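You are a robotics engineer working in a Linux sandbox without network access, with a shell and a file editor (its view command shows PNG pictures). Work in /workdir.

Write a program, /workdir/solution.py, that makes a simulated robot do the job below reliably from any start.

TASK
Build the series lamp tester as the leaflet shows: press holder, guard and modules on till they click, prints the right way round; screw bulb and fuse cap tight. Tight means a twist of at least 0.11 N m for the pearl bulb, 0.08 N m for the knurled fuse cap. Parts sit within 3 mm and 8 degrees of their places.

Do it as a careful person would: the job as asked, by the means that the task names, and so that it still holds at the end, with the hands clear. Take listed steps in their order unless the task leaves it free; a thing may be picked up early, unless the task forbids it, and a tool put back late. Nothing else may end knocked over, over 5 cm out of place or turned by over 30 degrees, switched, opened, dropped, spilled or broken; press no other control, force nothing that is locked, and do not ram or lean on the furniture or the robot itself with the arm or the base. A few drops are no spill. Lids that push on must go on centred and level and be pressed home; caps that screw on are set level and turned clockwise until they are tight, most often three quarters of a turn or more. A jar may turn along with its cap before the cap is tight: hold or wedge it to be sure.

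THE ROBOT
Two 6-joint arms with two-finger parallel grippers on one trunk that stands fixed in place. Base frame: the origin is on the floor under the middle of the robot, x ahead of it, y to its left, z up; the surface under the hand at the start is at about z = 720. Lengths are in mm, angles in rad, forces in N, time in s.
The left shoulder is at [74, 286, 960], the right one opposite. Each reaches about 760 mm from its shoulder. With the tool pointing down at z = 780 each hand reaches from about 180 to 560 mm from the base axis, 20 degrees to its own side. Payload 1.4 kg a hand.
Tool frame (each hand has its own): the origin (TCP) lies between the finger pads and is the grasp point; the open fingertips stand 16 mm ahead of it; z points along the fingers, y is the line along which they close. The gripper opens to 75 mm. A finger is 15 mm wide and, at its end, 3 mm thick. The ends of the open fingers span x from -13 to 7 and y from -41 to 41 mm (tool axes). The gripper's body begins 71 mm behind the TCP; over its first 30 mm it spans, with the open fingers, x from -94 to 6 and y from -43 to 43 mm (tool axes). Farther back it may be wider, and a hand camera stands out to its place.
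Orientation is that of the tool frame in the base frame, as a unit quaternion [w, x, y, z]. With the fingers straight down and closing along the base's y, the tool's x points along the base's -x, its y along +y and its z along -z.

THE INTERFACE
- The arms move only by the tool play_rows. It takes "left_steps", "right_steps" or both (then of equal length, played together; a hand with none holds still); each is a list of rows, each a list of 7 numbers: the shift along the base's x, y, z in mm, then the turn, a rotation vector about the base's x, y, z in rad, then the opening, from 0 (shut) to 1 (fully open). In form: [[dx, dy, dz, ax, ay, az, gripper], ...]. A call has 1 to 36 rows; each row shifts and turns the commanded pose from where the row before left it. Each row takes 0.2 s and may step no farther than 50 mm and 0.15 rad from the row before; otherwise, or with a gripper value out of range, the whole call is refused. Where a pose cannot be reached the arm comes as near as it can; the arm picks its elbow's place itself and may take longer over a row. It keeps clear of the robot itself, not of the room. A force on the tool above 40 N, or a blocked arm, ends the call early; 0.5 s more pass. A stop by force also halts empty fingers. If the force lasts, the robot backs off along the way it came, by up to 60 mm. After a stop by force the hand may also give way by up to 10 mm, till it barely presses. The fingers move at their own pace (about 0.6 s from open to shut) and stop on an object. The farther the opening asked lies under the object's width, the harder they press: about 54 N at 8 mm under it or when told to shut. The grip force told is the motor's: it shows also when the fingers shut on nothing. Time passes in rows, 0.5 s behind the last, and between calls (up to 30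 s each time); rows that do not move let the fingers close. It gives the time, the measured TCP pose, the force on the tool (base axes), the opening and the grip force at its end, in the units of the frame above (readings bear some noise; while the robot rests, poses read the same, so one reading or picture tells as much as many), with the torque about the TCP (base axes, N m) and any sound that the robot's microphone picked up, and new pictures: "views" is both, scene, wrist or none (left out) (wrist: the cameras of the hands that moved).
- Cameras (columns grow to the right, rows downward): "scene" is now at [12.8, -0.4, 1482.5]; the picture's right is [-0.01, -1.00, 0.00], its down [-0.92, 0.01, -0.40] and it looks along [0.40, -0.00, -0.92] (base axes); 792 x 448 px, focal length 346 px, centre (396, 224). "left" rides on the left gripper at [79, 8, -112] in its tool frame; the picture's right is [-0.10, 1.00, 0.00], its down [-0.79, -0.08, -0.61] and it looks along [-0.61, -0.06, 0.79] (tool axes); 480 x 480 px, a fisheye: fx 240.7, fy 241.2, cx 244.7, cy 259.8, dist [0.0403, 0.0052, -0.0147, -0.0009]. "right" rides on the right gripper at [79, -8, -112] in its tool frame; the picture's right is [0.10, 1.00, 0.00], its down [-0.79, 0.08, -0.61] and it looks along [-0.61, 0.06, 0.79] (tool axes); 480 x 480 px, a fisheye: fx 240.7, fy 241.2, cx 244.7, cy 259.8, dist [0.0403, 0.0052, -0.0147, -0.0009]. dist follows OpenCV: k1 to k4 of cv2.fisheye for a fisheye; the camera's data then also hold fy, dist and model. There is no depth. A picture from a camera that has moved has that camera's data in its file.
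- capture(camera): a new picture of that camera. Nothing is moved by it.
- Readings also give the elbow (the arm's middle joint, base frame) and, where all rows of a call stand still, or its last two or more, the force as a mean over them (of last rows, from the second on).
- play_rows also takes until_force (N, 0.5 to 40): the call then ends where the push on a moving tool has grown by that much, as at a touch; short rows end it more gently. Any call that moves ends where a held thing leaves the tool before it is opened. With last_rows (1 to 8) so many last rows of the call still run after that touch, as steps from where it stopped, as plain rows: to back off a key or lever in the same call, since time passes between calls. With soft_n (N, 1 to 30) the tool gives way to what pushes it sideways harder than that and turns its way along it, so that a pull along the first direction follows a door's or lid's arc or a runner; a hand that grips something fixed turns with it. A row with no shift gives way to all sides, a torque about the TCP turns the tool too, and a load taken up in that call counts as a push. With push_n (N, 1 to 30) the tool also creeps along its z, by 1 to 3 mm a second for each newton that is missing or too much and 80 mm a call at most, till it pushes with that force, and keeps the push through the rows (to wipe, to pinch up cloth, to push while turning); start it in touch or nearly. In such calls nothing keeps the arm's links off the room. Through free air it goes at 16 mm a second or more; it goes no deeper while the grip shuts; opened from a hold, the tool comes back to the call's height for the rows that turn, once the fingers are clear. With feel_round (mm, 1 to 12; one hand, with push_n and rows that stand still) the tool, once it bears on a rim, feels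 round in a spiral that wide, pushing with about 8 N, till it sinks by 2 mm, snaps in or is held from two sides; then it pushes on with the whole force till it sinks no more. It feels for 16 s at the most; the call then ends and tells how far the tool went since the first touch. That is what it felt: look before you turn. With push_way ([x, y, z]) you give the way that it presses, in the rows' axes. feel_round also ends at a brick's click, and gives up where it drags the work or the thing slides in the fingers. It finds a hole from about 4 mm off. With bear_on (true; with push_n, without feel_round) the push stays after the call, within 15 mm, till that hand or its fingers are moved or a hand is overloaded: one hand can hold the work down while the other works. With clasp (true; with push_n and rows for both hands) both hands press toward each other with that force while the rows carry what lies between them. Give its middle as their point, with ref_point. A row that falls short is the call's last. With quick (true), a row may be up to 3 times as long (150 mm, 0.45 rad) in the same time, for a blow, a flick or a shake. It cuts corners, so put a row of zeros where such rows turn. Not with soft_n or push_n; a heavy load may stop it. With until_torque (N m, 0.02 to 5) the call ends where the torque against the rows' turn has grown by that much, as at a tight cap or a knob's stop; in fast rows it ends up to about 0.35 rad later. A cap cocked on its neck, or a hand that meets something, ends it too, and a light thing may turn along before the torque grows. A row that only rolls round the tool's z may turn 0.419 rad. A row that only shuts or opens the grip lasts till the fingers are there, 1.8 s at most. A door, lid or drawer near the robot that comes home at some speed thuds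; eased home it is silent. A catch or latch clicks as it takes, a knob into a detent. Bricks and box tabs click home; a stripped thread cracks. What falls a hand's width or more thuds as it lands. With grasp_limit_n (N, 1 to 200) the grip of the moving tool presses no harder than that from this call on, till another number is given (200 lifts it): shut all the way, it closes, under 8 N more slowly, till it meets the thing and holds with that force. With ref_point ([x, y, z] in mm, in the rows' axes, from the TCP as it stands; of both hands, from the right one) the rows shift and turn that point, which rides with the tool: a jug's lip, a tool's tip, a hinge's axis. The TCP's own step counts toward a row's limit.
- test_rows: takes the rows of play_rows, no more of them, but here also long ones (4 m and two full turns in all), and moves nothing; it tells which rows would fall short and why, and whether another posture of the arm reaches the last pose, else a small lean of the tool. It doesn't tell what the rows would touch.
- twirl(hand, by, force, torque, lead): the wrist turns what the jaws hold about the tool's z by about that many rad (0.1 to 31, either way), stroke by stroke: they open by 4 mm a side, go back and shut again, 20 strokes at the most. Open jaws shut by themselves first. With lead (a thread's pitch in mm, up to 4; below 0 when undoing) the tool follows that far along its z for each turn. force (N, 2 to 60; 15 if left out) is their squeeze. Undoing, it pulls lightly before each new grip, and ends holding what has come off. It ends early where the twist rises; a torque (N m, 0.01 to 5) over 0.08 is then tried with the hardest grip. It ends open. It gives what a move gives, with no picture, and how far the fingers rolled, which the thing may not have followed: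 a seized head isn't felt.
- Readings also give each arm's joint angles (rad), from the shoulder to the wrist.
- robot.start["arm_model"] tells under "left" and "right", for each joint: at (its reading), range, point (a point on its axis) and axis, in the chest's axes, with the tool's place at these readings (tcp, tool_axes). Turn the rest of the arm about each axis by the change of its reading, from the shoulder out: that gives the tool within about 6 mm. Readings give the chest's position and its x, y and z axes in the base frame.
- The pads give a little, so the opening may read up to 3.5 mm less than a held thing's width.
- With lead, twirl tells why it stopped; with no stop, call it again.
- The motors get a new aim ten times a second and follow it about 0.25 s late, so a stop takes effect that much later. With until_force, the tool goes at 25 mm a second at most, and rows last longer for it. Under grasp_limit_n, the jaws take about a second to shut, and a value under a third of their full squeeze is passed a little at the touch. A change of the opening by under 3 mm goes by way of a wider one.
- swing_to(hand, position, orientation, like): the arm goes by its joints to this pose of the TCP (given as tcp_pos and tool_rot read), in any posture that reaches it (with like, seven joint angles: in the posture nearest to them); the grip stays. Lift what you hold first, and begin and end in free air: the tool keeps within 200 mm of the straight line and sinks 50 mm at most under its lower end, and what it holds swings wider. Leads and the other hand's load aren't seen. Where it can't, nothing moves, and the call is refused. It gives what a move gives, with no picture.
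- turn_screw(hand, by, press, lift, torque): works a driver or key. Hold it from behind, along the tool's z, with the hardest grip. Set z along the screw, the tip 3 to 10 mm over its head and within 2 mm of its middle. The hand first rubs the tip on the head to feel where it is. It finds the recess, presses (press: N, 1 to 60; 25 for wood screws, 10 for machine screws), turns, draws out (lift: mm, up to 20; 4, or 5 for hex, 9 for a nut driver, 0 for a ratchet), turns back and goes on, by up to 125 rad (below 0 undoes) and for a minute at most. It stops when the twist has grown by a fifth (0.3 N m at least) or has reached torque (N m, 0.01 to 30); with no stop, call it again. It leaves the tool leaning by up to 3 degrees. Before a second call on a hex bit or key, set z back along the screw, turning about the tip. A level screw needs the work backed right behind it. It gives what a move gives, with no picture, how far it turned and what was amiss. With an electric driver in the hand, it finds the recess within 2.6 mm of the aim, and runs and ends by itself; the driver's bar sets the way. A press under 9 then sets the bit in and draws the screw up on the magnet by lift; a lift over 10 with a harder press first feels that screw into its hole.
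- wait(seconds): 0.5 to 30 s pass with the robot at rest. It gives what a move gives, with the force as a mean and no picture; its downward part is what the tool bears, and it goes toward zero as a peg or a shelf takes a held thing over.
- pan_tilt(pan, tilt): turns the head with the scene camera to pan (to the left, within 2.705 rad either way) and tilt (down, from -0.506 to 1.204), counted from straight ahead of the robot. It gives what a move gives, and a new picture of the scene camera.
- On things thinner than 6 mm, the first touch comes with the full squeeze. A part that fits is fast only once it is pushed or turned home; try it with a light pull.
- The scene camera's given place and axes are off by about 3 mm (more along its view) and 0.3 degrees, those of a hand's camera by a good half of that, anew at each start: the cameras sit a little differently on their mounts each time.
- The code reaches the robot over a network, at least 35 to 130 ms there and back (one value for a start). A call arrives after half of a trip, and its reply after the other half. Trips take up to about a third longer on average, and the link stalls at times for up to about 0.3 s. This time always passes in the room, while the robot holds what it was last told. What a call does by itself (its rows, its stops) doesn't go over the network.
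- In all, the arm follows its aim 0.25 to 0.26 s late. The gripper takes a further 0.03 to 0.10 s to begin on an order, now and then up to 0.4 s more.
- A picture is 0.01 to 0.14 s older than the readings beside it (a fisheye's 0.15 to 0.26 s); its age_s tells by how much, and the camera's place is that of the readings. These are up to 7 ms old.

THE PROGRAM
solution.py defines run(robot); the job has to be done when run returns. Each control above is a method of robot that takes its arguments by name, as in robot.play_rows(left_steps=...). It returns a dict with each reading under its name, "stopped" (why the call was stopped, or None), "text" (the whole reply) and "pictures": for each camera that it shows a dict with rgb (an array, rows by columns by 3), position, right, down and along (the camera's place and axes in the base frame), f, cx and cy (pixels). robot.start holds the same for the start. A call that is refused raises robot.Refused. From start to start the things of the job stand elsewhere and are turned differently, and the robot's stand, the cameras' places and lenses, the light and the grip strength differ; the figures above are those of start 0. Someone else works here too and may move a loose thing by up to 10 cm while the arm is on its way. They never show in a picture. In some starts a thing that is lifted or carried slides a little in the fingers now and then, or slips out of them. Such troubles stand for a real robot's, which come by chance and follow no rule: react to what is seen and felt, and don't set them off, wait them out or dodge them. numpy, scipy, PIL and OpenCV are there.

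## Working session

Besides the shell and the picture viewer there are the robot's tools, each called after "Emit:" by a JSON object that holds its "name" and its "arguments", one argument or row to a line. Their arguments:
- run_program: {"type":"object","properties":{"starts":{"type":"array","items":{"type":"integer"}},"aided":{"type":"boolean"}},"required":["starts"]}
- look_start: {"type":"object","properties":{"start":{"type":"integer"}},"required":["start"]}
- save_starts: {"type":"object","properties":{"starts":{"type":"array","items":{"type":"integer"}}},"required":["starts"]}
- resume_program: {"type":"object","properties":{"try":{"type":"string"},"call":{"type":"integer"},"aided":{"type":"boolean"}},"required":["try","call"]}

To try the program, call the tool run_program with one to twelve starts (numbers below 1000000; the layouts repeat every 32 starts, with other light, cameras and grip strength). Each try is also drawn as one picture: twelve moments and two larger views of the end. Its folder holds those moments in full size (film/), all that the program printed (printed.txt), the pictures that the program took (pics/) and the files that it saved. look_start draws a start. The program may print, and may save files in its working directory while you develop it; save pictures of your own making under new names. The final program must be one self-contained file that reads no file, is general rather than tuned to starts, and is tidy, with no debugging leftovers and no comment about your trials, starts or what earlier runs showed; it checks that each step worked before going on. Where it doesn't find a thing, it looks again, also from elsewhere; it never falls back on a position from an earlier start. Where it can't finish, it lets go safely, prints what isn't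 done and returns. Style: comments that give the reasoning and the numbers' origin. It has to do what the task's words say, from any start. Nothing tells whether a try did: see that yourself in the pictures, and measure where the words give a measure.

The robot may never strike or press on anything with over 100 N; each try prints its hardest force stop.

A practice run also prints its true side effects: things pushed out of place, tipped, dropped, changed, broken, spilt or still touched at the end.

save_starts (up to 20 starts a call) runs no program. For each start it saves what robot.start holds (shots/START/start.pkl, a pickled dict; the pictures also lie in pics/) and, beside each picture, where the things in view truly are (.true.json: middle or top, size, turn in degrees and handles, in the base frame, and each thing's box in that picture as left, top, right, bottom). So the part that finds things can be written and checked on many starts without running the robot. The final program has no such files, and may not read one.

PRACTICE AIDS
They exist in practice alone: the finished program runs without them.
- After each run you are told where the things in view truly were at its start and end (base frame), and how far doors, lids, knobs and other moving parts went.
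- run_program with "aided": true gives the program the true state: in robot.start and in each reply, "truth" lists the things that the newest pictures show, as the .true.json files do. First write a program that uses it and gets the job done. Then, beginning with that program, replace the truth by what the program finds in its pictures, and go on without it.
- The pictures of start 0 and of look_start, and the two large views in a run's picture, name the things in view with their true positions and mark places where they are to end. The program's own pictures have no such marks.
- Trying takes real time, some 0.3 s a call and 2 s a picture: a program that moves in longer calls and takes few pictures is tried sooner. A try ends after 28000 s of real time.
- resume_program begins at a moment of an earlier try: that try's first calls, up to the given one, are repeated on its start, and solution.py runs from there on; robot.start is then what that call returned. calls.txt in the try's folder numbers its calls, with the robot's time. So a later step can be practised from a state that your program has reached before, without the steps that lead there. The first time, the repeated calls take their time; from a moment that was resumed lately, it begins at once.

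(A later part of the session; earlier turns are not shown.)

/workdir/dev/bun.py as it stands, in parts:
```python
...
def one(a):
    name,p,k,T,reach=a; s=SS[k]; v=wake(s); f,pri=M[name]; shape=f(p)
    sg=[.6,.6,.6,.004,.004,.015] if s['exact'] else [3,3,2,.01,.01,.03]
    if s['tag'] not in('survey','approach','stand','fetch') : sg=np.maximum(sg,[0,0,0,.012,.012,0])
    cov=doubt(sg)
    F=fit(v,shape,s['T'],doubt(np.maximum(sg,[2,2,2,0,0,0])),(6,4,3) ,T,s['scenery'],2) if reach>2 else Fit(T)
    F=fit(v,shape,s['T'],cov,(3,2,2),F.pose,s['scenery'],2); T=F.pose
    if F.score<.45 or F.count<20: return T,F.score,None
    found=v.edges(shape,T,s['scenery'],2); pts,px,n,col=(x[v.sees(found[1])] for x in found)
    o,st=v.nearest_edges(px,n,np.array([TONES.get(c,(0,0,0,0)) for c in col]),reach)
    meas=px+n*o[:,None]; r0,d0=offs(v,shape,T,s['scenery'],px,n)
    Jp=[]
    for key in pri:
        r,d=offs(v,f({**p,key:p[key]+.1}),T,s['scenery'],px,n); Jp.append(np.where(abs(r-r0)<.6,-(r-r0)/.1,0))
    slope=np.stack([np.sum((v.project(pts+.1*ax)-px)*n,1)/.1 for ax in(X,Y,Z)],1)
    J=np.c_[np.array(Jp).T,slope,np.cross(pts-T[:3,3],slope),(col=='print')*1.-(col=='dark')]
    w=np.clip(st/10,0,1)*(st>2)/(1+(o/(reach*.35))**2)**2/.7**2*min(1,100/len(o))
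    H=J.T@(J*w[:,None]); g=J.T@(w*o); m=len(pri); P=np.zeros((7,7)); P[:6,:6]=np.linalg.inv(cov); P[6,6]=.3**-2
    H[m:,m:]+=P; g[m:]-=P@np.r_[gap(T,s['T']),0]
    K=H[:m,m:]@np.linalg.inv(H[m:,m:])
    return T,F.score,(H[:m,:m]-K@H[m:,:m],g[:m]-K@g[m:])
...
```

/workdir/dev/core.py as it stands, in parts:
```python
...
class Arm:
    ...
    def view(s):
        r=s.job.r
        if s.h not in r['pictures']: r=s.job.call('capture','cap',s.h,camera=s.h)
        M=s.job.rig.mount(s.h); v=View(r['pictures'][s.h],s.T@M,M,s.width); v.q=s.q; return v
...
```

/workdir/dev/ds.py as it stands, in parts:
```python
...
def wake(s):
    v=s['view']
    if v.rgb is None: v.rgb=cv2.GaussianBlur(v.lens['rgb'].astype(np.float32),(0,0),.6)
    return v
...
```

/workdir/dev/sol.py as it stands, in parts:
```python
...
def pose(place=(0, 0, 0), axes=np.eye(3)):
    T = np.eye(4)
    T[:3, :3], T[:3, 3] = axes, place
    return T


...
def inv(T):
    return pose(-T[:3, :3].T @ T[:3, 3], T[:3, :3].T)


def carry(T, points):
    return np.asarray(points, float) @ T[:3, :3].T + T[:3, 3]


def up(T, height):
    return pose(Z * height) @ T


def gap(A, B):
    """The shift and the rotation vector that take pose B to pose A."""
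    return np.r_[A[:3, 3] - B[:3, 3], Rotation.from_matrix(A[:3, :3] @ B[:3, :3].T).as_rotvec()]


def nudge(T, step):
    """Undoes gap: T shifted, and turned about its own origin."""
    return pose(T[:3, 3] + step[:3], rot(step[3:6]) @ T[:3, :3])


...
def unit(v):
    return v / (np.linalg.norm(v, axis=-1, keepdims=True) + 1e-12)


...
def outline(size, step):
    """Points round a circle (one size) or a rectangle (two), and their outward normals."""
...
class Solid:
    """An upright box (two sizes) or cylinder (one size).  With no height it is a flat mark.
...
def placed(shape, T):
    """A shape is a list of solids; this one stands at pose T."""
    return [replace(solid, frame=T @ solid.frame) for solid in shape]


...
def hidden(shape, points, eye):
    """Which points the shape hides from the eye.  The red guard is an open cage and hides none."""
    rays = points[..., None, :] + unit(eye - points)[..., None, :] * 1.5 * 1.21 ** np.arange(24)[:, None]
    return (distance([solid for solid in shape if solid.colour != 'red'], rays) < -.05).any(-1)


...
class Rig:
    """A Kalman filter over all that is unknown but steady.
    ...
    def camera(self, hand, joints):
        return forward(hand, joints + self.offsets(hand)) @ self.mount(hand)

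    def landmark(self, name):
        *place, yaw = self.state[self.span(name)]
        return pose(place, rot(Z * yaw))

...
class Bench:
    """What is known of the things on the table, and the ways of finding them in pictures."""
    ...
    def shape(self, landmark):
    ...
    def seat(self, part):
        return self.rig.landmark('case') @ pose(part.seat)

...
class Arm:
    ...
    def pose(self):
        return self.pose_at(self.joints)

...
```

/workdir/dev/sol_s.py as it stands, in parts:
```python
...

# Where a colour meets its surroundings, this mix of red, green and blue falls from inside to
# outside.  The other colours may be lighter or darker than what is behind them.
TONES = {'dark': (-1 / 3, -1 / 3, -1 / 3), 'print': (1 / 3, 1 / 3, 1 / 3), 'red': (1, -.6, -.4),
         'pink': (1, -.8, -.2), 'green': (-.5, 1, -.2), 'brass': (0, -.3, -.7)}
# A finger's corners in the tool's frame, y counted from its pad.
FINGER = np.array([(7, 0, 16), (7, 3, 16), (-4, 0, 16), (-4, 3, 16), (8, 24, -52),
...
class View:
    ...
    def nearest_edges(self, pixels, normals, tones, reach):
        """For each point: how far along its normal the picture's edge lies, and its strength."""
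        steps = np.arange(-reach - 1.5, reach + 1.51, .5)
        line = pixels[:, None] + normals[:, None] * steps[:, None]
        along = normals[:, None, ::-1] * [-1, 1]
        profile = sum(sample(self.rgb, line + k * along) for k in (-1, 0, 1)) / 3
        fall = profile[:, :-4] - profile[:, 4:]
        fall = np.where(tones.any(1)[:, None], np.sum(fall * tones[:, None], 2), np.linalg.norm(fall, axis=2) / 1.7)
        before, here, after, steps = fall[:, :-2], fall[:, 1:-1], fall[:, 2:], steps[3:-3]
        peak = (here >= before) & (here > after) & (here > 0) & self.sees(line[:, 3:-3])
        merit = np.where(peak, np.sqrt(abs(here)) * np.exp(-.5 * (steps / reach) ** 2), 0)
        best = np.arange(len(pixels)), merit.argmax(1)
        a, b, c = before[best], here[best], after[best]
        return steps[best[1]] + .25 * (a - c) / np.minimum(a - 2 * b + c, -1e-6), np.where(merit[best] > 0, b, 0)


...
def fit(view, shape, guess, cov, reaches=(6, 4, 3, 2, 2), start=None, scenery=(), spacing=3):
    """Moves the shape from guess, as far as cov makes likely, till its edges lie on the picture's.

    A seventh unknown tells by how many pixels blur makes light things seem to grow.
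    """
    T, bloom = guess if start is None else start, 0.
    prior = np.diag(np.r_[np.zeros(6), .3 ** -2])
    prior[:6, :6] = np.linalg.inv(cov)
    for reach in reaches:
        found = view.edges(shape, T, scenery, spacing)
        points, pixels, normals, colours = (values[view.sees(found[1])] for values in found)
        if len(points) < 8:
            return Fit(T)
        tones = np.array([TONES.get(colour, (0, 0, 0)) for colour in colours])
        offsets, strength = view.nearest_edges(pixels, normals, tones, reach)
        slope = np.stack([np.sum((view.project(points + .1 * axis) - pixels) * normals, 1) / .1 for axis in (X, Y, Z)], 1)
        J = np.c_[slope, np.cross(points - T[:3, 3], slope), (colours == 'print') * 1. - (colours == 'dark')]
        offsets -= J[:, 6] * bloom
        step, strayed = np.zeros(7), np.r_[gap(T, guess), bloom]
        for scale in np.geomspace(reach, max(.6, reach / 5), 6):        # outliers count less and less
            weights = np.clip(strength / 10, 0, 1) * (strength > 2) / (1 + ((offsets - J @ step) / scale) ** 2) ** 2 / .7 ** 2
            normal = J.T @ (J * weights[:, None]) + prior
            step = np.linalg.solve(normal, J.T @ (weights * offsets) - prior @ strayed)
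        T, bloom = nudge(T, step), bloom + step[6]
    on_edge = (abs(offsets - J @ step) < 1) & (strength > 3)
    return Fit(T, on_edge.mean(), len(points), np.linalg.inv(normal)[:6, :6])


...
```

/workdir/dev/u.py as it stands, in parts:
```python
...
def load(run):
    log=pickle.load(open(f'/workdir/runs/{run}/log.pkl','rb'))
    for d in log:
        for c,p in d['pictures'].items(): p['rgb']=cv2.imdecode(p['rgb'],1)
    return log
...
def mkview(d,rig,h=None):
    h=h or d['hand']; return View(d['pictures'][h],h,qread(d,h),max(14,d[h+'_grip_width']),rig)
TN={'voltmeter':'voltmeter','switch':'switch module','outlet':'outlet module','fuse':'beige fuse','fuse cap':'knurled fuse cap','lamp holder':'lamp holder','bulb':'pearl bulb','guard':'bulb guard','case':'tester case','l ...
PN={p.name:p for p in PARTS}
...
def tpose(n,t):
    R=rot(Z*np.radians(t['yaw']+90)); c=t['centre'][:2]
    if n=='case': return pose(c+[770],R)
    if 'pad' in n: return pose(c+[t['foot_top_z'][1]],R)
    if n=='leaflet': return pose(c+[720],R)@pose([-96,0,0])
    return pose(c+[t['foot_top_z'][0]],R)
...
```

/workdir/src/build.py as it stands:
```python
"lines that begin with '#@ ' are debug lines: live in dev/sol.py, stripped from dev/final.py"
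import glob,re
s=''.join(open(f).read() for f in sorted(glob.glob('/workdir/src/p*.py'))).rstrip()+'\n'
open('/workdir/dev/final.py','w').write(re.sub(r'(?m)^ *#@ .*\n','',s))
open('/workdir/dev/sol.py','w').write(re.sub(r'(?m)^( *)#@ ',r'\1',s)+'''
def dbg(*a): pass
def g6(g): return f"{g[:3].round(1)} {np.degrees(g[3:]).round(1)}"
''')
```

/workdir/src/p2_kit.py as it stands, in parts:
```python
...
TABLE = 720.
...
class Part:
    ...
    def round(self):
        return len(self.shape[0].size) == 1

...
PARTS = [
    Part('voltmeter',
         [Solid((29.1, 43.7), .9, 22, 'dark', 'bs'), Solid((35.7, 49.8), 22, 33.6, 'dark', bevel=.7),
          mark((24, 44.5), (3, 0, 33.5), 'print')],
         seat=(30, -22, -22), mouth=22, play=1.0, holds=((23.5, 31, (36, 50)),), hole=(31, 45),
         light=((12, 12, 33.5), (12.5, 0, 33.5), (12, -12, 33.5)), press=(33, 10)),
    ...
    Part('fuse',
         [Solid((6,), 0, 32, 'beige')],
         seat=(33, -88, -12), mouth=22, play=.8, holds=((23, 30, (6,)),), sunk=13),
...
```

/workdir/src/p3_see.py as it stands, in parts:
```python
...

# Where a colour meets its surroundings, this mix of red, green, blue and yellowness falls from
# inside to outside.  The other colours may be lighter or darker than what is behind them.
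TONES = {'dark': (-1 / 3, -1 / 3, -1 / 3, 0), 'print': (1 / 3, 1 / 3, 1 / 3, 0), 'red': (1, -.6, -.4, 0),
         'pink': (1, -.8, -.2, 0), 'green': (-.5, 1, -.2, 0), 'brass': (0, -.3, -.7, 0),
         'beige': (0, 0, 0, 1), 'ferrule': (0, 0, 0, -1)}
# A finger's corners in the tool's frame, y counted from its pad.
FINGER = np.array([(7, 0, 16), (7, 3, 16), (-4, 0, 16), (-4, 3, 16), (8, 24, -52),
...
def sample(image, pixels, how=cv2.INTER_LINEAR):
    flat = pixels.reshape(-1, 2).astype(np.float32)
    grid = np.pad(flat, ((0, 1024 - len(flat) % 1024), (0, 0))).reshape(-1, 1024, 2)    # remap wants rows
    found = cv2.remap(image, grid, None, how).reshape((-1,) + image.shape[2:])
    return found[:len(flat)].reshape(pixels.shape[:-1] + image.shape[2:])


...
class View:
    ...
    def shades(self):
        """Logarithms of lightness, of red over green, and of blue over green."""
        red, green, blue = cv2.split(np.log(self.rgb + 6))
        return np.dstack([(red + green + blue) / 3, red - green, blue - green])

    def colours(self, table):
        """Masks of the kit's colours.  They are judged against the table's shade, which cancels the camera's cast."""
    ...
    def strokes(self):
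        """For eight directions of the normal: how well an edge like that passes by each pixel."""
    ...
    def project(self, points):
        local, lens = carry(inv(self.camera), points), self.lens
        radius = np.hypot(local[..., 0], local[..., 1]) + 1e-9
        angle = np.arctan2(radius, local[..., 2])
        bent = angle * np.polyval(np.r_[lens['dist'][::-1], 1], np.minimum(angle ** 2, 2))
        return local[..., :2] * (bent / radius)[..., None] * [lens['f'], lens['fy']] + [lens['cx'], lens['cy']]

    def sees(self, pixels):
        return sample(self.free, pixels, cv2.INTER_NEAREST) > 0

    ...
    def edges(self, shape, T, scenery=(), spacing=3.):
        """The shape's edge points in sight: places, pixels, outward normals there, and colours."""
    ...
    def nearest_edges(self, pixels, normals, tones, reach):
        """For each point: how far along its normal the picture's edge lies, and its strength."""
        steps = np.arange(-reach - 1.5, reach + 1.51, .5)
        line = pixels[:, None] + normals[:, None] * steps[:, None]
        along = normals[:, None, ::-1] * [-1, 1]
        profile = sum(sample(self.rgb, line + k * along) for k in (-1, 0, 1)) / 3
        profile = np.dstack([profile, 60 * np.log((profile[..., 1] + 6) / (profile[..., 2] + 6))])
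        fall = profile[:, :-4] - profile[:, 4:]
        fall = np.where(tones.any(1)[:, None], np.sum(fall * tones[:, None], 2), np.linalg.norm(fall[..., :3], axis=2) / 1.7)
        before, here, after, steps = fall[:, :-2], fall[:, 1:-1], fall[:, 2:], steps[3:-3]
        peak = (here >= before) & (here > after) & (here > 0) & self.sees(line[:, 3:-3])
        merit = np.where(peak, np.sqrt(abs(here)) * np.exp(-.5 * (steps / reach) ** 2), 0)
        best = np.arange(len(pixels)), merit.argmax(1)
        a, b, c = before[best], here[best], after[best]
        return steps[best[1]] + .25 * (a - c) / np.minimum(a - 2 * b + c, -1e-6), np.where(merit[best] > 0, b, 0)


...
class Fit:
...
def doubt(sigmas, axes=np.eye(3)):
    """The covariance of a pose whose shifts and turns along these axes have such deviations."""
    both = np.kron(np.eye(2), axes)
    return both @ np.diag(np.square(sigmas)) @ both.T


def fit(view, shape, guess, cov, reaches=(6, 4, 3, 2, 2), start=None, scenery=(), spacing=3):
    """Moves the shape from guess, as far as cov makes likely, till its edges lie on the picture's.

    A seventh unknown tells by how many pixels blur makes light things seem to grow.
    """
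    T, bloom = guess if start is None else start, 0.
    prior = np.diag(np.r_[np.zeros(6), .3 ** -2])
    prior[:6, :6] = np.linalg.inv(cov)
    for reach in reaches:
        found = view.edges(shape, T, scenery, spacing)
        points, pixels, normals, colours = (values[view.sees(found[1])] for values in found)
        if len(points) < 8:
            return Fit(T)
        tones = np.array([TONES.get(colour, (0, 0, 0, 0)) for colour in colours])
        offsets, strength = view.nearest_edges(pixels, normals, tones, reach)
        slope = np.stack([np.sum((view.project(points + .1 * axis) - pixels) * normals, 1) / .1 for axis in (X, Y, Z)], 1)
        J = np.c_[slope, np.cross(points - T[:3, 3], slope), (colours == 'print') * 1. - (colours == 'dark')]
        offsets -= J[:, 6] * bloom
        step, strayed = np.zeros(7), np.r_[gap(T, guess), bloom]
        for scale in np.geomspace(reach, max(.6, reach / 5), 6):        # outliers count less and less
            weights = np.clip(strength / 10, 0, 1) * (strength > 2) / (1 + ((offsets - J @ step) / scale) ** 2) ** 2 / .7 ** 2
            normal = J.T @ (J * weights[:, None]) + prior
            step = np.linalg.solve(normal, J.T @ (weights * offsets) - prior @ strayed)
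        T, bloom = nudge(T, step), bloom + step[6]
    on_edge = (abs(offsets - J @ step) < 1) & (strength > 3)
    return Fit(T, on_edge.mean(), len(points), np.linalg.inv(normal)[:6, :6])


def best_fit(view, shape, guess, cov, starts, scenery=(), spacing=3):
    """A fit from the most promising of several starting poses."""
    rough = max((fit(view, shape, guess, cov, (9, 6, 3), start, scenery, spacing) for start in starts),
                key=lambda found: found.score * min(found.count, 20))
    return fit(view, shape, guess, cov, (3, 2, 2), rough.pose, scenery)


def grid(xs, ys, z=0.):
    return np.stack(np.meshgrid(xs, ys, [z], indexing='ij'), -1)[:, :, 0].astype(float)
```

```bash
cd /workdir && python3 - <<'E'
p='src/p3_see.py'; s=open(p).read()
s=s.replace("""# Where a colour meets its surroundings, this mix of red, green, blue and yellowness falls from
# inside to outside.  The other colours may be lighter or darker than what is behind them.
TONES = {'dark': (-1 / 3, -1 / 3, -1 / 3, 0), 'print': (1 / 3, 1 / 3, 1 / 3, 0), 'red': (1, -.6, -.4, 0),
         'pink': (1, -.8, -.2, 0), 'green': (-.5, 1, -.2, 0), 'brass': (0, -.3, -.7, 0),
         'beige': (0, 0, 0, 1), 'ferrule': (0, 0, 0, -1)}
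""","""# Where a colour meets its surroundings, this mix of red, green and blue falls from inside to
# outside.  The other colours may be lighter or darker than what is behind them.
TONES = {'dark': (-1 / 3, -1 / 3, -1 / 3), 'print': (1 / 3, 1 / 3, 1 / 3), 'red': (1, -.6, -.4),
         'pink': (1, -.8, -.2), 'green': (-.5, 1, -.2), 'brass': (0, -.3, -.7)}
""")
s=s.replace("""        profile = np.dstack([profile, 60 * np.log((profile[..., 1] + 6) / (profile[..., 2] + 6))])
""","").replace("np.linalg.norm(fall[..., :3], axis=2)","np.linalg.norm(fall, axis=2)").replace("TONES.get(colour, (0, 0, 0, 0))","TONES.get(colour, (0, 0, 0))")
s=s.replace("""    def sees(self, pixels):""","""    def slopes(self, points):
        \"\"\"How the points' pixels move with them: an array of 2 x 3 matrices.\"\"\"
        return np.stack([self.project(points + .1 * axis) - self.project(points) for axis in (X, Y, Z)], -1) / .1

    def sees(self, pixels):""")
s=s.replace("""        slope = np.stack([np.sum((view.project(points + .1 * axis) - pixels) * normals, 1) / .1 for axis in (X, Y, Z)], 1)
""","""        slope = np.einsum('ni,nij->nj', normals, view.slopes(points))
""")
s=s.replace('''def fit(view, shape, guess, cov, reaches''','''def fit_fuse(view, shape, guess, cov, scenery):
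    """The fuse has mirror ends and next to no edges, but nothing near it is as yellow as its body.

    So the patch that the body should cover, less a blurred copy, is slid over the picture's yellowness.
    """
    body, eye = shape[0], view.camera[:3, 3]
    ring, normals = outline(body.size, .6)
    points = carry(guess, ring + Z * np.arange(body.low + .2, body.high, .4)[:, None, None])
    facing = np.maximum(0, np.sum(unit(eye - points) * (normals @ guess[:3, :3].T), -1))
    facing *= ~hidden(scenery, points, eye) & view.sees(view.project(points))
    if facing.sum() < 10:
        return Fit(guess)
    middle = np.average(points, (0, 1), facing[..., None] + 0 * points)
    centre, slope = view.project(middle), view.slopes(middle)
    patch = np.histogram2d(*(view.project(points) - centre).reshape(-1, 2).T[::-1], np.arange(-24.5, 25), weights=facing.ravel())[0]
    patch = ndimage.gaussian_filter(np.minimum(patch / np.median(patch[patch > 0]), 1), 1.2).astype(np.float32)
    patch -= ndimage.gaussian_filter(patch, 3)
    yellow = -sample(view.shades[..., 2], centre + grid(range(-34, 35), range(-34, 35))[..., 1::-1])
    likeness = cv2.resize(cv2.matchTemplate(yellow, patch, cv2.TM_CCORR) / np.sum(patch ** 2), None, fx=10, fy=10, interpolation=cv2.INTER_CUBIC)
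    shifts = (grid(range(210), range(210))[..., 1::-1] - 104.5) / 10
    J = np.c_[slope, np.cross(middle - guess[:3, 3], slope)]
    weight = np.linalg.inv(J @ cov @ J.T + .3 ** 2 * np.eye(2))
    best = np.unravel_index(np.where(np.sum(shifts @ weight * shifts, -1) < 4 ** 2, likeness, -1).argmax(), likeness.shape)
    # In the fingers or in its pad the body is yellower than its surroundings by 0.35 to 0.7.
    return Fit(nudge(guess, cov @ J.T @ weight @ shifts[best]), min(1, likeness[best] / .45), 50)


def fit(view, shape, guess, cov, reaches''')
s=s.replace("""    T, bloom = guess if start is None else start, 0.
""","""    if shape[0].colour == 'beige':
        return fit_fuse(view, shape, guess, cov, scenery)
    T, bloom = guess if start is None else start, 0.
""")
open(p,'w').write(s)
p='src/p2_kit.py'; s=open(p).read()
s=s.replace("[Solid((6,), 0, 32, 'beige')]","[Solid((6,), 5.8, 25.6, 'beige', ''), Solid((6,), 0, 32, 'metal')]")
open(p,'w').write(s)
E
sed -i 's/TONES.get(c,(0,0,0,0))/TONES.get(c,(0,0,0))/' dev/bun.py; python3 src/build.py; cd dev; cat > c7.py <<'E'
"seat check: positives and negatives"
from u import *
import os
def cases(run):
    log=load(run); tr={}; out=[]; last={}
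    for k,d in enumerate(log):
        now={t['name']:t for t in d.get('truth') or []}; tr.update(now)
        h=d['hand']
        if not d['pictures'] or 'tester case' not in tr or h not in d['pictures'] or 'rig' not in d or d[h+'_grip_force']>3: continue
        b=Bench(); x=d['rig']; b.found=['case']
        if len(x)==21: b.rig.state[:18]=x[:18]; b.rig.state[18:22]=x[18],x[19],770,x[20]
        else: b.rig.state=x.copy()
        if b.rig.state[18]<300: continue
        v=mkview(d,b.rig,h); C=tpose('case',tr['tester case'])
        off={p:(inv(C)@tpose(p.name,tr[TN[p.name]]))[:3,3]-p.seat for p in PARTS if TN[p.name] in tr}
        ins={p:o[2] for p,o in off.items() if np.hypot(*o[:2])<2.5 and o[2]<p.mouth and tr[TN[p.name]]['tilt']<4}
        want=[p for p in PARTS if np.linalg.norm(carry(b.seat(p),2*p.middle)-v.camera[:3,3])<250 and v.sees(v.project(carry(b.seat(p),2*p.middle))) and np.linalg.norm(v.project(carry(b.seat(p),2*p.middle))-[245,200])<130]
        want=[p for p in want if not(p.name=='fuse' and PN['fuse cap'] in ins or p.name=='lamp holder' and PN['bulb'] in ins or p.name=='bulb' and (PN['guard'] in ins or PN['lamp holder'] not in ins) or p.name=='guard' and PN['bulb'] not in ins)]
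        want=[p for p in want if p not in last or np.linalg.norm(v.camera[:3,3]-last[p][0])>20 or last[p][1]!=(p in ins)]
        if not want: continue
        b.fitted=[p for p in ins if ins[p]<2]
        c=fit(v,b.shape('case'),b.rig.landmark('case'),doubt([4,4,4,.01,.01,.01]))
        if c.score<.7: continue
        for p in want:
            last[p]=v.camera[:3,3],p in ins; b.fitted=[q for q in ins if ins[q]<2 and q is not p]
            pix=v.project(grid(range(250,700,10),range(-480,481,10),TABLE))
            shade=d['shade'][h] if d.get('shade') else None
            out.append(dict(run=run,k=k,part=p.name,view=v,seat=c.pose@pose(p.seat),h=ins.get(p),scenery=placed(b.shape('case'),c.pose),shade=shade))
    sh=[mkview(d,Rig(),d['hand']) for d in log[:40] if d['hand'] in d['pictures'] and d['hand']]
    for o in out:
        o['view'].rgb=None
        if o['shade'] is None:
            px=[(v,v.project(grid(range(250,700,10),range(-480,481,10),TABLE))) for v in sh if v.hand==o['view'].hand][:5] or [(v,v.project(grid(range(250,700,10),range(-480,481,10),TABLE))) for v in sh][:5]
            o['shade']=np.median(np.vstack([sample(v.shades,p)[v.sees(p)] for v,p in px]),0)
    return out
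if __name__=='__main__':
    from multiprocessing import Pool
    runs=[p.split('/')[-1] for pat in sys.argv[1:] for p in sorted(glob.glob('/workdir/runs/'+pat)) if os.path.exists(p+'/log.pkl')]
    S=sum(Pool(2).map(cases,runs,1),[]); pickle.dump(S,open('seats.pkl','wb'))
    for p in PARTS: print(p.name,sum(s['part']==p.name and s['h'] is not None for s in S),sum(s['part']==p.name and s['h'] is None for s in S))
E
cat > c8.py <<'E'
from ds import *
S=pickle.load(open('seats.pkl','rb')); b=Bench()
for p in PARTS:
    if sys.argv[1:] and p.name not in sys.argv[1:]: continue
    P,N=[],[]
    for s in S:
        if s['part']!=p.name: continue
        v=wake(s); seat=s['seat']
        f=best_fit(v,p.shape,seat,doubt([.4,.4,8,.004,.004,.01]),[up(seat,h) for h in np.arange(0,p.mouth+1,4)],s['scenery'])
        _,px,n,names=v.edges(p.shape,f.pose,s['scenery']); ok=v.sees(px); m=v.colours(s['shade'])
        way=np.round(np.arctan2(n[:,1],n[:,0])*8/np.pi).astype(int)%8; i=px.round().astype(int).clip(0,479); j=(px-2.5*n).round().astype(int).clip(0,479)
        st=v.strokes[way,i[:,1],i[:,0]]; col=np.array([m[c][y,x] for c,(x,y) in zip(names,j)])
        h=gap(f.pose,seat)[2]
        (N if s['h'] is None else P).append((f.score,(st*col)[ok].mean(),col[ok].mean(),h-(s['h'] or 0),f.count))
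    print(p.name)
    for t,L in(('pos',P),('neg',sorted(N,reverse=True)[:8])): print(' ',t,' | '.join('%.2f %.2f %.2f %.1f %d'%x for x in sorted(L,reverse=t=='neg')[:12]))
E
export OPENBLAS_NUM_THREADS=1; timeout 400 python3 c7.py '011_*' '012_*' '016_*' && timeout 170 python3 c8.py
```

```text
voltmeter 7 17
switch 2 20
outlet 1 22
fuse 5 13
fuse cap 5 19
lamp holder 4 9
bulb 4 4
guard 2 4
voltmeter
  pos 0.97 0.88 0.94 0.8 106 | 0.98 0.96 1.00 0.7 63 | 0.99 0.90 0.94 0.3 67 | 0.99 0.78 0.80 0.7 91 | 1.00 0.91 0.98 0.7 114 | 1.00 0.93 1.00 0.5 114 | 1.00 0.96 1.00 0.3 132
  neg 0.46 0.21 0.51 2.9 114 | 0.44 0.15 0.52 2.4 122 | 0.44 0.27 0.56 3.0 104 | 0.42 0.28 0.36 26.7 33 | 0.41 0.26 0.55 3.1 106 | 0.40 0.28 0.57 2.6 106 | 0.36 0.31 0.62 20.1 86 | 0.36 0.22 0.51 17.2 98
switch
  pos 1.00 0.84 0.93 -0.5 60 | 1.00 0.95 1.00 0.1 64
  neg 0.34 0.25 0.48 3.9 56 | 0.33 0.21 0.52 3.0 64 | 0.32 0.21 0.34 9.5 56 | 0.30 0.09 0.43 -8.3 20 | 0.28 0.21 0.62 14.0 64 | 0.27 0.21 0.60 12.8 60 | 0.26 0.23 0.55 20.6 92 | 0.26 0.22 0.39 7.6 92
outlet
  pos 0.99 0.87 1.00 -0.4 74
  neg 0.72 0.38 0.83 21.0 29 | 0.57 0.22 0.71 6.5 70 | 0.52 0.22 0.73 8.4 73 | 0.47 0.29 0.86 8.5 66 | 0.44 0.30 0.88 13.5 72 | 0.44 0.23 0.73 8.3 82 | 0.44 0.08 0.73 28.1 94 | 0.43 0.15 0.76 11.4 92
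fuse
  pos 0.89 0.66 1.00 0.8 50 | 0.93 0.82 1.00 -1.2 50 | 0.97 0.72 1.00 0.7 50 | 0.98 0.62 1.00 0.3 50 | 1.00 0.39 1.00 -2.1 50
  neg 1.00 0.54 1.00 -1.0 50 | 0.43 0.11 1.00 5.7 50 | 0.39 0.14 1.00 8.8 50 | 0.37 0.28 1.00 1.3 50 | 0.34 0.16 1.00 8.8 50 | 0.32 0.15 1.00 0.7 50 | 0.30 0.12 1.00 4.8 50 | 0.24 nan nan -15.6 50
fuse cap
  pos 0.73 0.91 1.00 -0.8 33 | 0.83 0.90 1.00 -0.6 36 | 0.89 0.88 1.00 -0.9 28 | 0.91 0.95 1.00 -0.7 35 | 1.00 0.90 1.00 -0.4 28
  neg 0.61 0.15 0.21 6.1 28 | 0.56 0.28 0.42 -1.0 36 | 0.56 0.00 0.00 -16.1 18 | 0.44 0.27 0.39 -1.8 36 | 0.44 0.26 0.39 -1.4 36 | 0.42 0.18 0.35 -0.3 26 | 0.41 0.30 0.41 -2.0 29 | 0.39 0.25 0.33 -1.5 33
lamp holder
  pos 0.70 0.83 1.00 -0.9 127 | 0.80 0.86 1.00 -0.5 101 | 0.86 0.88 1.00 -0.8 137 | 0.88 0.86 1.00 -0.8 136
  neg 0.34 0.03 0.57 15.1 76 | 0.20 0.02 0.78 26.6 109 | 0.20 0.05 0.80 20.8 110 | 0.18 0.09 0.72 22.6 108 | 0.16 0.04 0.78 20.7 108 | 0.15 0.01 0.82 17.8 107 | 0.15 0.04 0.76 21.3 110 | 0.11 0.02 0.76 2.6 130
bulb
  pos 0.64 0.65 1.00 -0.5 53 | 0.80 0.77 1.00 -1.0 46 | 0.82 0.64 1.00 -0.2 50 | 0.82 0.78 1.00 0.3 50
  neg 0.42 0.16 0.80 18.2 50 | 0.41 0.40 1.00 -10.1 41 | 0.32 0.26 0.99 17.6 72 | 0.28 0.20 0.97 14.3 69
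guard
  pos 0.82 0.84 1.00 -0.2 130 | 0.92 0.78 0.92 -0.3 111
  neg 0.05 0.00 0.00 -2.0 108 | 0.04 0.00 0.00 -4.6 113 | 0.04 0.00 0.00 8.5 140 | 0.02 0.00 0.00 11.8 152/workdir/dev/c8.py:14: RuntimeWarning: Mean of empty slice.
  (N if s['h'] is None else P).append((f.score,(st*col)[ok].mean(),col[ok].mean(),h-(s['h'] or 0),f.count))
numpy/_core/_methods.py:144: RuntimeWarning: invalid value encountered in scalar divide
  ret = ret.dtype.type(ret / rcount)
```

```bash
cd /workdir && ls && wc -l src/*.py && cat src/p0*.py src/p1*.py src/p2*.py
```

```text
dev
go.sh
kin.py
lay.py
mont.py
pics
runs
shots
solution.py
src
start0
v
    8 src/build.py
  137 src/p0_head.py
  127 src/p1_shapes.py
  101 src/p2_kit.py
  216 src/p3_see.py
   83 src/p4_rig.py
  216 src/p5_bench.py
  148 src/p6_arm.py
  173 src/p7_plan.py
  320 src/p8_job.py
 1529 total
"""Builds the series lamp tester with two soft arms and their hand cameras.

The arms' readings are off by millimetres and degrees, while the parts fit with half a
millimetre of play.  So everything is measured in the hands' pictures, by fitting the edges of
simple solids, and a part is always measured against the case in one and the same picture.

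Lengths are in mm, angles in rad; a pose is a 4 x 4 matrix in the base frame unless told otherwise.
"""
import copy
import itertools
from dataclasses import dataclass, field, replace
from functools import cached_property, lru_cache

import cv2
import numpy as np
from scipy import ndimage
from scipy.spatial.transform import Rotation


class Trouble(Exception):
    """A step did not go as planned; the job looks again and makes a new plan."""


# ---------------------------------------------------------------------------------- geometry

X, Y, Z = np.eye(3)
DOWN = np.diag([-1., 1, -1])        # the tool straight down, its camera on the robot's side


def rot(vector):
    return cv2.Rodrigues(np.asarray(vector, float))[0]


def pose(place=(0, 0, 0), axes=np.eye(3)):
    T = np.eye(4)
    T[:3, :3], T[:3, 3] = axes, place
    return T


def turn(vector):
    return pose(axes=rot(vector))


def inv(T):
    return pose(-T[:3, :3].T @ T[:3, 3], T[:3, :3].T)


def carry(T, points):
    return np.asarray(points, float) @ T[:3, :3].T + T[:3, 3]


def up(T, height):
    return pose(Z * height) @ T


def gap(A, B):
    """The shift and the rotation vector that take pose B to pose A."""
    return np.r_[A[:3, 3] - B[:3, 3], Rotation.from_matrix(A[:3, :3] @ B[:3, :3].T).as_rotvec()]


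def nudge(T, step):
    """Undoes gap: T shifted, and turned about its own origin."""
    return pose(T[:3, 3] + step[:3], rot(step[3:6]) @ T[:3, :3])


def yaw_of(T):
    return np.arctan2(T[1, 0], T[0, 0])


def upright(T):
    return T[2, 2] > .98


def unit(v):
    return v / (np.linalg.norm(v, axis=-1, keepdims=True) + 1e-12)


def tool(place, yaw=0., tilt=0.):
    """A tool pose whose fingers lean away from the robot by tilt."""
    return pose(place, rot(Z * yaw) @ rot(-Y * tilt) @ DOWN)


# -------------------------------------------------------------------------------- kinematics

# Taken from the robot's arm model.  With all joints at zero the upper arm stands upright, the
# forearm is level and the tool points down.  Each link leads from one joint to the next.
SIDE = {'left': 1, 'right': -1}
JOINT_AXES = np.array([Z, Y, Y, Y, X, Z])
LINKS = np.array([[20, 0, 0], [0, 0, 264], [245, 0, 60], [0, 0, -74], [0, 0, 0], [-44, 0, -166.3]])
JOINT_LOW = np.array([-2.4, -1.5, -1.2, -3.0, -1.45, -1.98])
JOINT_HIGH = np.array([2.4, 2.0, 1.4, -0.07, 1.45, 1.98])


def shoulder(hand):
    return np.array([60., 300 * SIDE[hand], 960])


def chain(hand, joints):
    """The tool's pose, and each joint's place and axis."""
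    place, axes, places, turns = shoulder(hand), np.eye(3), [], []
    for axis, link, angle in zip(JOINT_AXES, LINKS, joints):
        places.append(place)
        turns.append(axes @ axis)
        axes = axes @ rot(axis * angle)
        place = place + axes @ link
    return pose(place, axes @ DOWN), np.array(places), np.array(turns)


def forward(hand, joints):
    return chain(hand, joints)[0]


def jacobian(hand, joints):
    T, places, axes = chain(hand, joints)
    return np.vstack([np.cross(axes, T[:3, 3] - places).T, axes.T])


def inverse(hand, T):
    """The joints (elbow up) for a pose or an array of poses; NaN where it is out of reach."""
    R = T[..., :3, :3] @ DOWN
    wrist = T[..., :3, 3] - R @ LINKS[5] - shoulder(hand)
    swing = np.arctan2(wrist[..., 1], wrist[..., 0])
    cos, sin = np.cos(swing)[..., None], np.sin(swing)[..., None]
    ahead, aside = cos * R[..., 0, :] + sin * R[..., 1, :], cos * R[..., 1, :] - sin * R[..., 0, :]
    pitch = np.arctan2(ahead[..., 2], R[..., 2, 2])
    out = np.hypot(wrist[..., 0], wrist[..., 1]) - LINKS[0, 0] - LINKS[3, 2] * np.sin(pitch)
    rise = wrist[..., 2] - LINKS[3, 2] * np.cos(pitch)
    upper, fore, span = LINKS[1, 2], np.linalg.norm(LINKS[2]), np.hypot(out, rise)
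    with np.errstate(invalid='ignore'):
        lift = np.arccos((upper ** 2 + span ** 2 - fore ** 2) / (2 * upper * span))
        drop = np.arccos((fore ** 2 + span ** 2 - upper ** 2) / (2 * fore * span))
    lean = np.pi / 2 - np.arctan2(rise, out) - lift
    elbow = np.arctan2(LINKS[2, 2], LINKS[2, 0]) + lift + drop - np.pi / 2
    return np.stack([swing, lean, elbow, pitch - lean - elbow, np.arcsin(np.clip(-aside[..., 2], -1, 1)),
                     np.arctan2(aside[..., 0], aside[..., 1])], -1)


# ------------------------------------------------------------------------------------ shapes

@lru_cache(None)
def outline(size, step):
    """Points round a circle (one size) or a rectangle (two), and their outward normals."""
    if len(size) == 1:
        count = max(12, int(np.pi * size[0] / step))
        angle = (np.arange(count) + .5) * 2 * np.pi / count
        normals = np.outer(np.cos(angle), X) + np.outer(np.sin(angle), Y)
        return normals * size[0] / 2, normals
    sides = []
    for out, along, (depth, length) in ((X, Y, size), (-X, Y, size), (Y, X, size[::-1]), (-Y, X, size[::-1])):
        reach = length / 2 - min(2, length / 4)                     # corners are blurred: keep off them
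        row = np.outer(np.linspace(-reach, reach, max(2, int(length / step))), along)
        sides.append((row + out * depth / 2, 0 * row + out))
    return np.concatenate(sides, 1)


@dataclass
class Solid:
    """An upright box (two sizes) or cylinder (one size).  With no height it is a flat mark.

    rims tells which outlines show in pictures: t(op), b(ottom), s(ides); 'ball' makes it a ball.
    Its edges are rounded with the radius bevel.
    """
    size: tuple
    low: float
    high: float
    colour: str
    rims: str = 'tbs'
    bevel: float = 0.
    frame: np.ndarray = field(default_factory=pose)

    def hull(self):
        """Points round the solid's top and bottom, whose convex hull it is."""
        ring = outline(self.size, self.size[0] / 6)[0]
        if len(self.size) == 2:
            ring = np.vstack([ring, [(i * self.size[0], j * self.size[1], 0) for i in (-.5, .5) for j in (-.5, .5)]])
        if self.rims == 'ball':
            rings = [ring * np.cos(a) + Z * (self.low + self.size[0] * (1 + np.sin(a)) / 2)
                     for a in np.linspace(-np.pi / 2, np.pi / 2, 9)]
        else:
            rings = [ring + Z * self.low, ring + Z * self.high]
        return carry(self.frame, np.vstack(rings))

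    def distance(self, points):
        """About how far outside the solid the points lie; negative inside."""
        local = (points - self.frame[:3, 3]) @ self.frame[:3, :3]
        x, y, z = local[..., 0], local[..., 1], local[..., 2] - (self.low + self.high) / 2
        if self.rims == 'ball':
            return np.sqrt(x * x + y * y + z * z) - self.size[0] / 2
        beyond = [abs(z) - (self.high - self.low) / 2]
        beyond += [np.hypot(x, y) - self.size[0] / 2] if len(self.size) == 1 else [abs(x) - self.size[0] / 2, abs(y) - self.size[1] / 2]
        if self.bevel:
            return np.sqrt(sum(np.maximum(b + self.bevel, 0) ** 2 for b in beyond)) - self.bevel
        return np.max(beyond, 0)

    def edges(self, eye, step):
        """The silhouette seen from eye: runs of points, each with its tangent and a direction out of the solid."""
        eye = carry(inv(self.frame), eye)
        size = tuple(length - 2 * self.bevel for length in self.size)       # the core that the bevel is wrapped round
        low, high, radius = self.low + self.bevel, self.high - self.bevel, size[0] / 2
        ring, normals = outline(size, step)
        found = []
        if self.rims == 'ball':
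            middle = Z * (low + radius)
            toward, near = unit(eye - middle), radius / np.linalg.norm(eye - middle)
            across = unit(np.cross(toward, [0, 1, .01]))
            normals = normals[:, :2] @ [across, np.cross(toward, across)]
            found.append((middle + radius * (near * toward + np.sqrt(1 - near ** 2) * normals),
                          np.cross(toward, normals), normals))
        elif self.low == self.high:
            if eye[2] > high:
                found.append((ring + Z * high, np.cross(Z, normals), normals))
        else:
            facing = np.sum((eye - ring) * normals, 1) > 0
            for rim, height, out in (('t', high, Z), ('b', low, -Z)):
                if rim in self.rims:
                    pick = facing != ((eye - Z * height) @ out > 0)
                    found.append((ring[pick] + Z * height, np.cross(Z, normals[pick]), normals[pick] + out))
            if 's' in self.rims:
                if len(size) == 1:
                    half = np.arccos(min(1, radius / np.hypot(*eye[:2])))
                    corners = [radius * rot(Z * side * half) @ unit(eye * [1, 1, 0]) for side in (-1, 1)]
                else:
                    a, b = size[0] / 2, size[1] / 2
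                    corners = [np.array([i * a, j * b, 0]) for i in (-1, 1) for j in (-1, 1)
                               if (i * eye[0] > a) != (j * eye[1] > b)]
                heights = np.arange(low + 1, high - .9, step)
                found += [(corner + np.outer(heights, Z), Z, unit(corner)) for corner in corners]
        runs = []
        for points, tangents, outward in found:
            across = unit(np.cross(tangents, points - eye))
            across *= np.sign(np.sum(across * outward, -1, keepdims=True))
            run = np.stack(np.broadcast_arrays(points + self.bevel * across, tangents, across), 1) @ self.frame[:3, :3].T
            run[:, 0] += self.frame[:3, 3]
            runs.append(run)
        return runs


def mark(size, place, colour, turned=(0, 0, 0)):
    return Solid(size, 0, 0, colour, frame=pose(place, rot(turned)))


def placed(shape, T):
    """A shape is a list of solids; this one stands at pose T."""
    return [replace(solid, frame=T @ solid.frame) for solid in shape]


def hull(shape):
    return np.vstack([solid.hull() for solid in shape])


def distance(shape, points):
    nearest = np.full(points.shape[:-1], np.inf)
    for solid in shape:
        if solid.high > solid.low:
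            nearest = np.minimum(nearest, solid.distance(points))
    return nearest


def hidden(shape, points, eye):
    """Which points the shape hides from the eye.  The red guard is an open cage and hides none."""
    rays = points[..., None, :] + unit(eye - points)[..., None, :] * 1.5 * 1.21 ** np.arange(24)[:, None]
    return (distance([solid for solid in shape if solid.colour != 'red'], rays) < -.05).any(-1)


# ----------------------------------------------------------------------------------- the kit

# The kit's measures were taken from pictures of it.  A part's origin is the middle of its foot;
# the case's is the middle of its panel.  Both have x pointing away from whoever reads the print.
TABLE = 720.
PANEL = 770.
PAD_TOP = {'left pad': 744., 'right pad': 736.}


@dataclass(eq=False)
class Part:
    name: str
    shape: list
    seat: tuple             # its foot in the case's frame, when it is home
    mouth: float            # how high over the seat its foot stays if it misses the way in
    play: float             # how far off centre the mouth still takes it
    holds: tuple            # for each place to hold it: how low the fingertips may go from above, how high
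    #                         from below, and its width there (along its x and y, or the diameter)
    squeeze: float = 200    # grip force; 200 is all there is
    hole: tuple = ()        # its hole in the panel
    light: tuple = ()       # points of its print that are lighter than those opposite them
    press: tuple = ()       # where fingertips may press it on: the height, and by how much they open less than its width
    thread: tuple = ()      # pitch, turns to the stop, twist to stop at, grip force that slips at about twice that
    sunk: float = 0         # how deep it may stand in a hole of its pad
    over: float = 0         # how far it must come straight down to its mouth

    @property
    def round(self):
        return len(self.shape[0].size) == 1

    @property
    def middle(self):
        return Z * max(solid.high for solid in self.shape) / 2

    @property
    def symmetry(self):
        """The turns about its own axis that make no difference to it."""
        count = 24 if self.round else 1 if self.light else 2
        return np.array([turn(Z * 2 * np.pi * k / count) for k in range(count)])

    def rests(self):
        """The poses in which it can lie on a level surface with its middle over the origin; upright first."""
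        points, found = hull(self.shape) - self.middle, {(0, 0, 1): pose()}
        tilts = np.radians(np.arange(0, 360, 2))
        for axis in (Y,) if self.round else (Y, X):
            heights = np.array([-carry(turn(axis * tilt), points)[:, 2].min() for tilt in tilts])
            stable = heights == ndimage.minimum_filter(heights, 15, mode='wrap')
            for tilt, height in zip(tilts[stable], heights[stable]):
                if tilt <= np.pi or not self.round:
                    T = pose(Z * height) @ turn(axis * tilt) @ pose(-self.middle)
                    found.setdefault(tuple(T[2, :3].round(1)), T)
        return list(found.values())


PARTS = [
    Part('voltmeter',
         [Solid((29.1, 43.7), .9, 22, 'dark', 'bs'), Solid((35.7, 49.8), 22, 33.6, 'dark', bevel=.7),
          mark((24, 44.5), (3, 0, 33.5), 'print')],
         seat=(30, -22, -22), mouth=22, play=1.0, holds=((23.5, 31, (36, 50)),), hole=(31, 45),
         light=((12, 12, 33.5), (12.5, 0, 33.5), (12, -12, 33.5)), press=(33, 10)),
    Part('switch',
         [Solid((26.2, 20.5), 1, 22, 'dark', 'bs'), Solid((31.8, 25.7), 21.8, 30.7, 'dark', bevel=.9),
          mark((21.9, 15.9), (-.4, 0, 32.9), 'green', Y * -.104)],
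         seat=(-33, 2, -22), mouth=22, play=1.0, holds=((23.5, 30, (32, 26)),), hole=(28, 22),
         light=((-6.8, 3, 32.2), (-6.8, -3, 32.2), (6, 0, 33.6), (7.5, 0, 33.7)), press=(30.7, 6)),
    Part('outlet',
         [Solid((22.4, 43.5), 1, 22, 'dark', 'bs'), Solid((28.8, 49.8), 21.3, 30.2, 'white', bevel=.5),
          mark((6.1, 7), (0, 8.3, 30.3), 'dark'), mark((6.1, 7), (0, -8.3, 30.3), 'dark')],
         seat=(-33, -66, -22), mouth=22, play=1.0, holds=((23.5, 29, (29, 50)),), hole=(24, 45), press=(30.2, 10)),
    Part('fuse',
         [Solid((6,), 5.8, 25.6, 'beige', ''), Solid((6,), 0, 32, 'metal')],
         seat=(33, -88, -12), mouth=22, play=.8, holds=((23, 30, (6,)),), sunk=13),
    Part('fuse cap',
         [Solid((17.2,), 0, 3, 'dark', 'bs'), Solid((21.8,), 2.2, 21.5, 'dark', bevel=3.1)],
         seat=(33, -88, 4), mouth=16, play=1.3, holds=((8, 19, (22,)),), thread=(1.6, 3, .13, 28)),
    Part('lamp holder',
         [Solid((34,), 0, 18, 'white', 'bs'), Solid((57.6,), 18.1, 24.7, 'white', bevel=1.4),
          Solid((48.8,), 23.4, 31.6, 'white', 'ts', 1), Solid((39.5,), 28, 58.2, 'white', 'ts', 1.6),
          mark((27.9,), (0, 0, 57.4), 'brass')],
         seat=(12, 68, -18), mouth=18, play=1.1, holds=((39, 52, (40,)), (14, 28, (57.6,))), hole=(35,),
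         press=(58, 9)),
    Part('bulb',
         [Solid((26.2,), 3.4, 20, 'metal', 'bs'), Solid((10,), 0, 3.4, 'metal', ''), Solid((33,), 27, 40, 'white', ''),
          Solid((44.6,), 30.2, 74.8, 'white', 'ball')],
         seat=(12, 68, 16), mouth=24, play=1.3, holds=((42, 62, (44,)),), squeeze=20, thread=(3.6, 2.5, .17, 14),
         sunk=21),
    Part('guard',
         [Solid((54.4,), .2, 10, 'red', 'bs'), Solid((54.7,), 42.2, 51, 'red', 'bs'),
          Solid((54.6,), 74.7, 88.2, 'red'), mark((15.8,), (0, 0, 100.2), 'red')],
         seat=(12, 68, 5), mouth=8, play=1.2, holds=((73, 52, (54,)),), squeeze=35, press=(101, 46), over=78),
]

CASE = [Solid((130, 230), -24, 0, 'cream', 't'), Solid((126, 226), TABLE - PANEL, -24, 'dark', ''),
        mark((130, 230), (0, 0, 0), 'cream')]
FUSE_TUBE = Solid((12.7,), 1, 10, 'dark', 'ts', frame=pose((33, -88, 0)))
PAD = [Solid((184, 164), -24, 0, 'pink', ''), mark((181, 161), (0, 0, 0), 'pink')]
# An A3 card that leans back; its origin is the middle of its lower edge.
LEAFLET = [Solid((297, 420), -120, 0, 'white', '', frame=turn(-Y * 1.1) @ pose(X * 148.5)),
           Solid((297, 420), 0, 0, 'white', '', frame=turn(-Y * 1.1) @ pose(X * 148.5))]
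```

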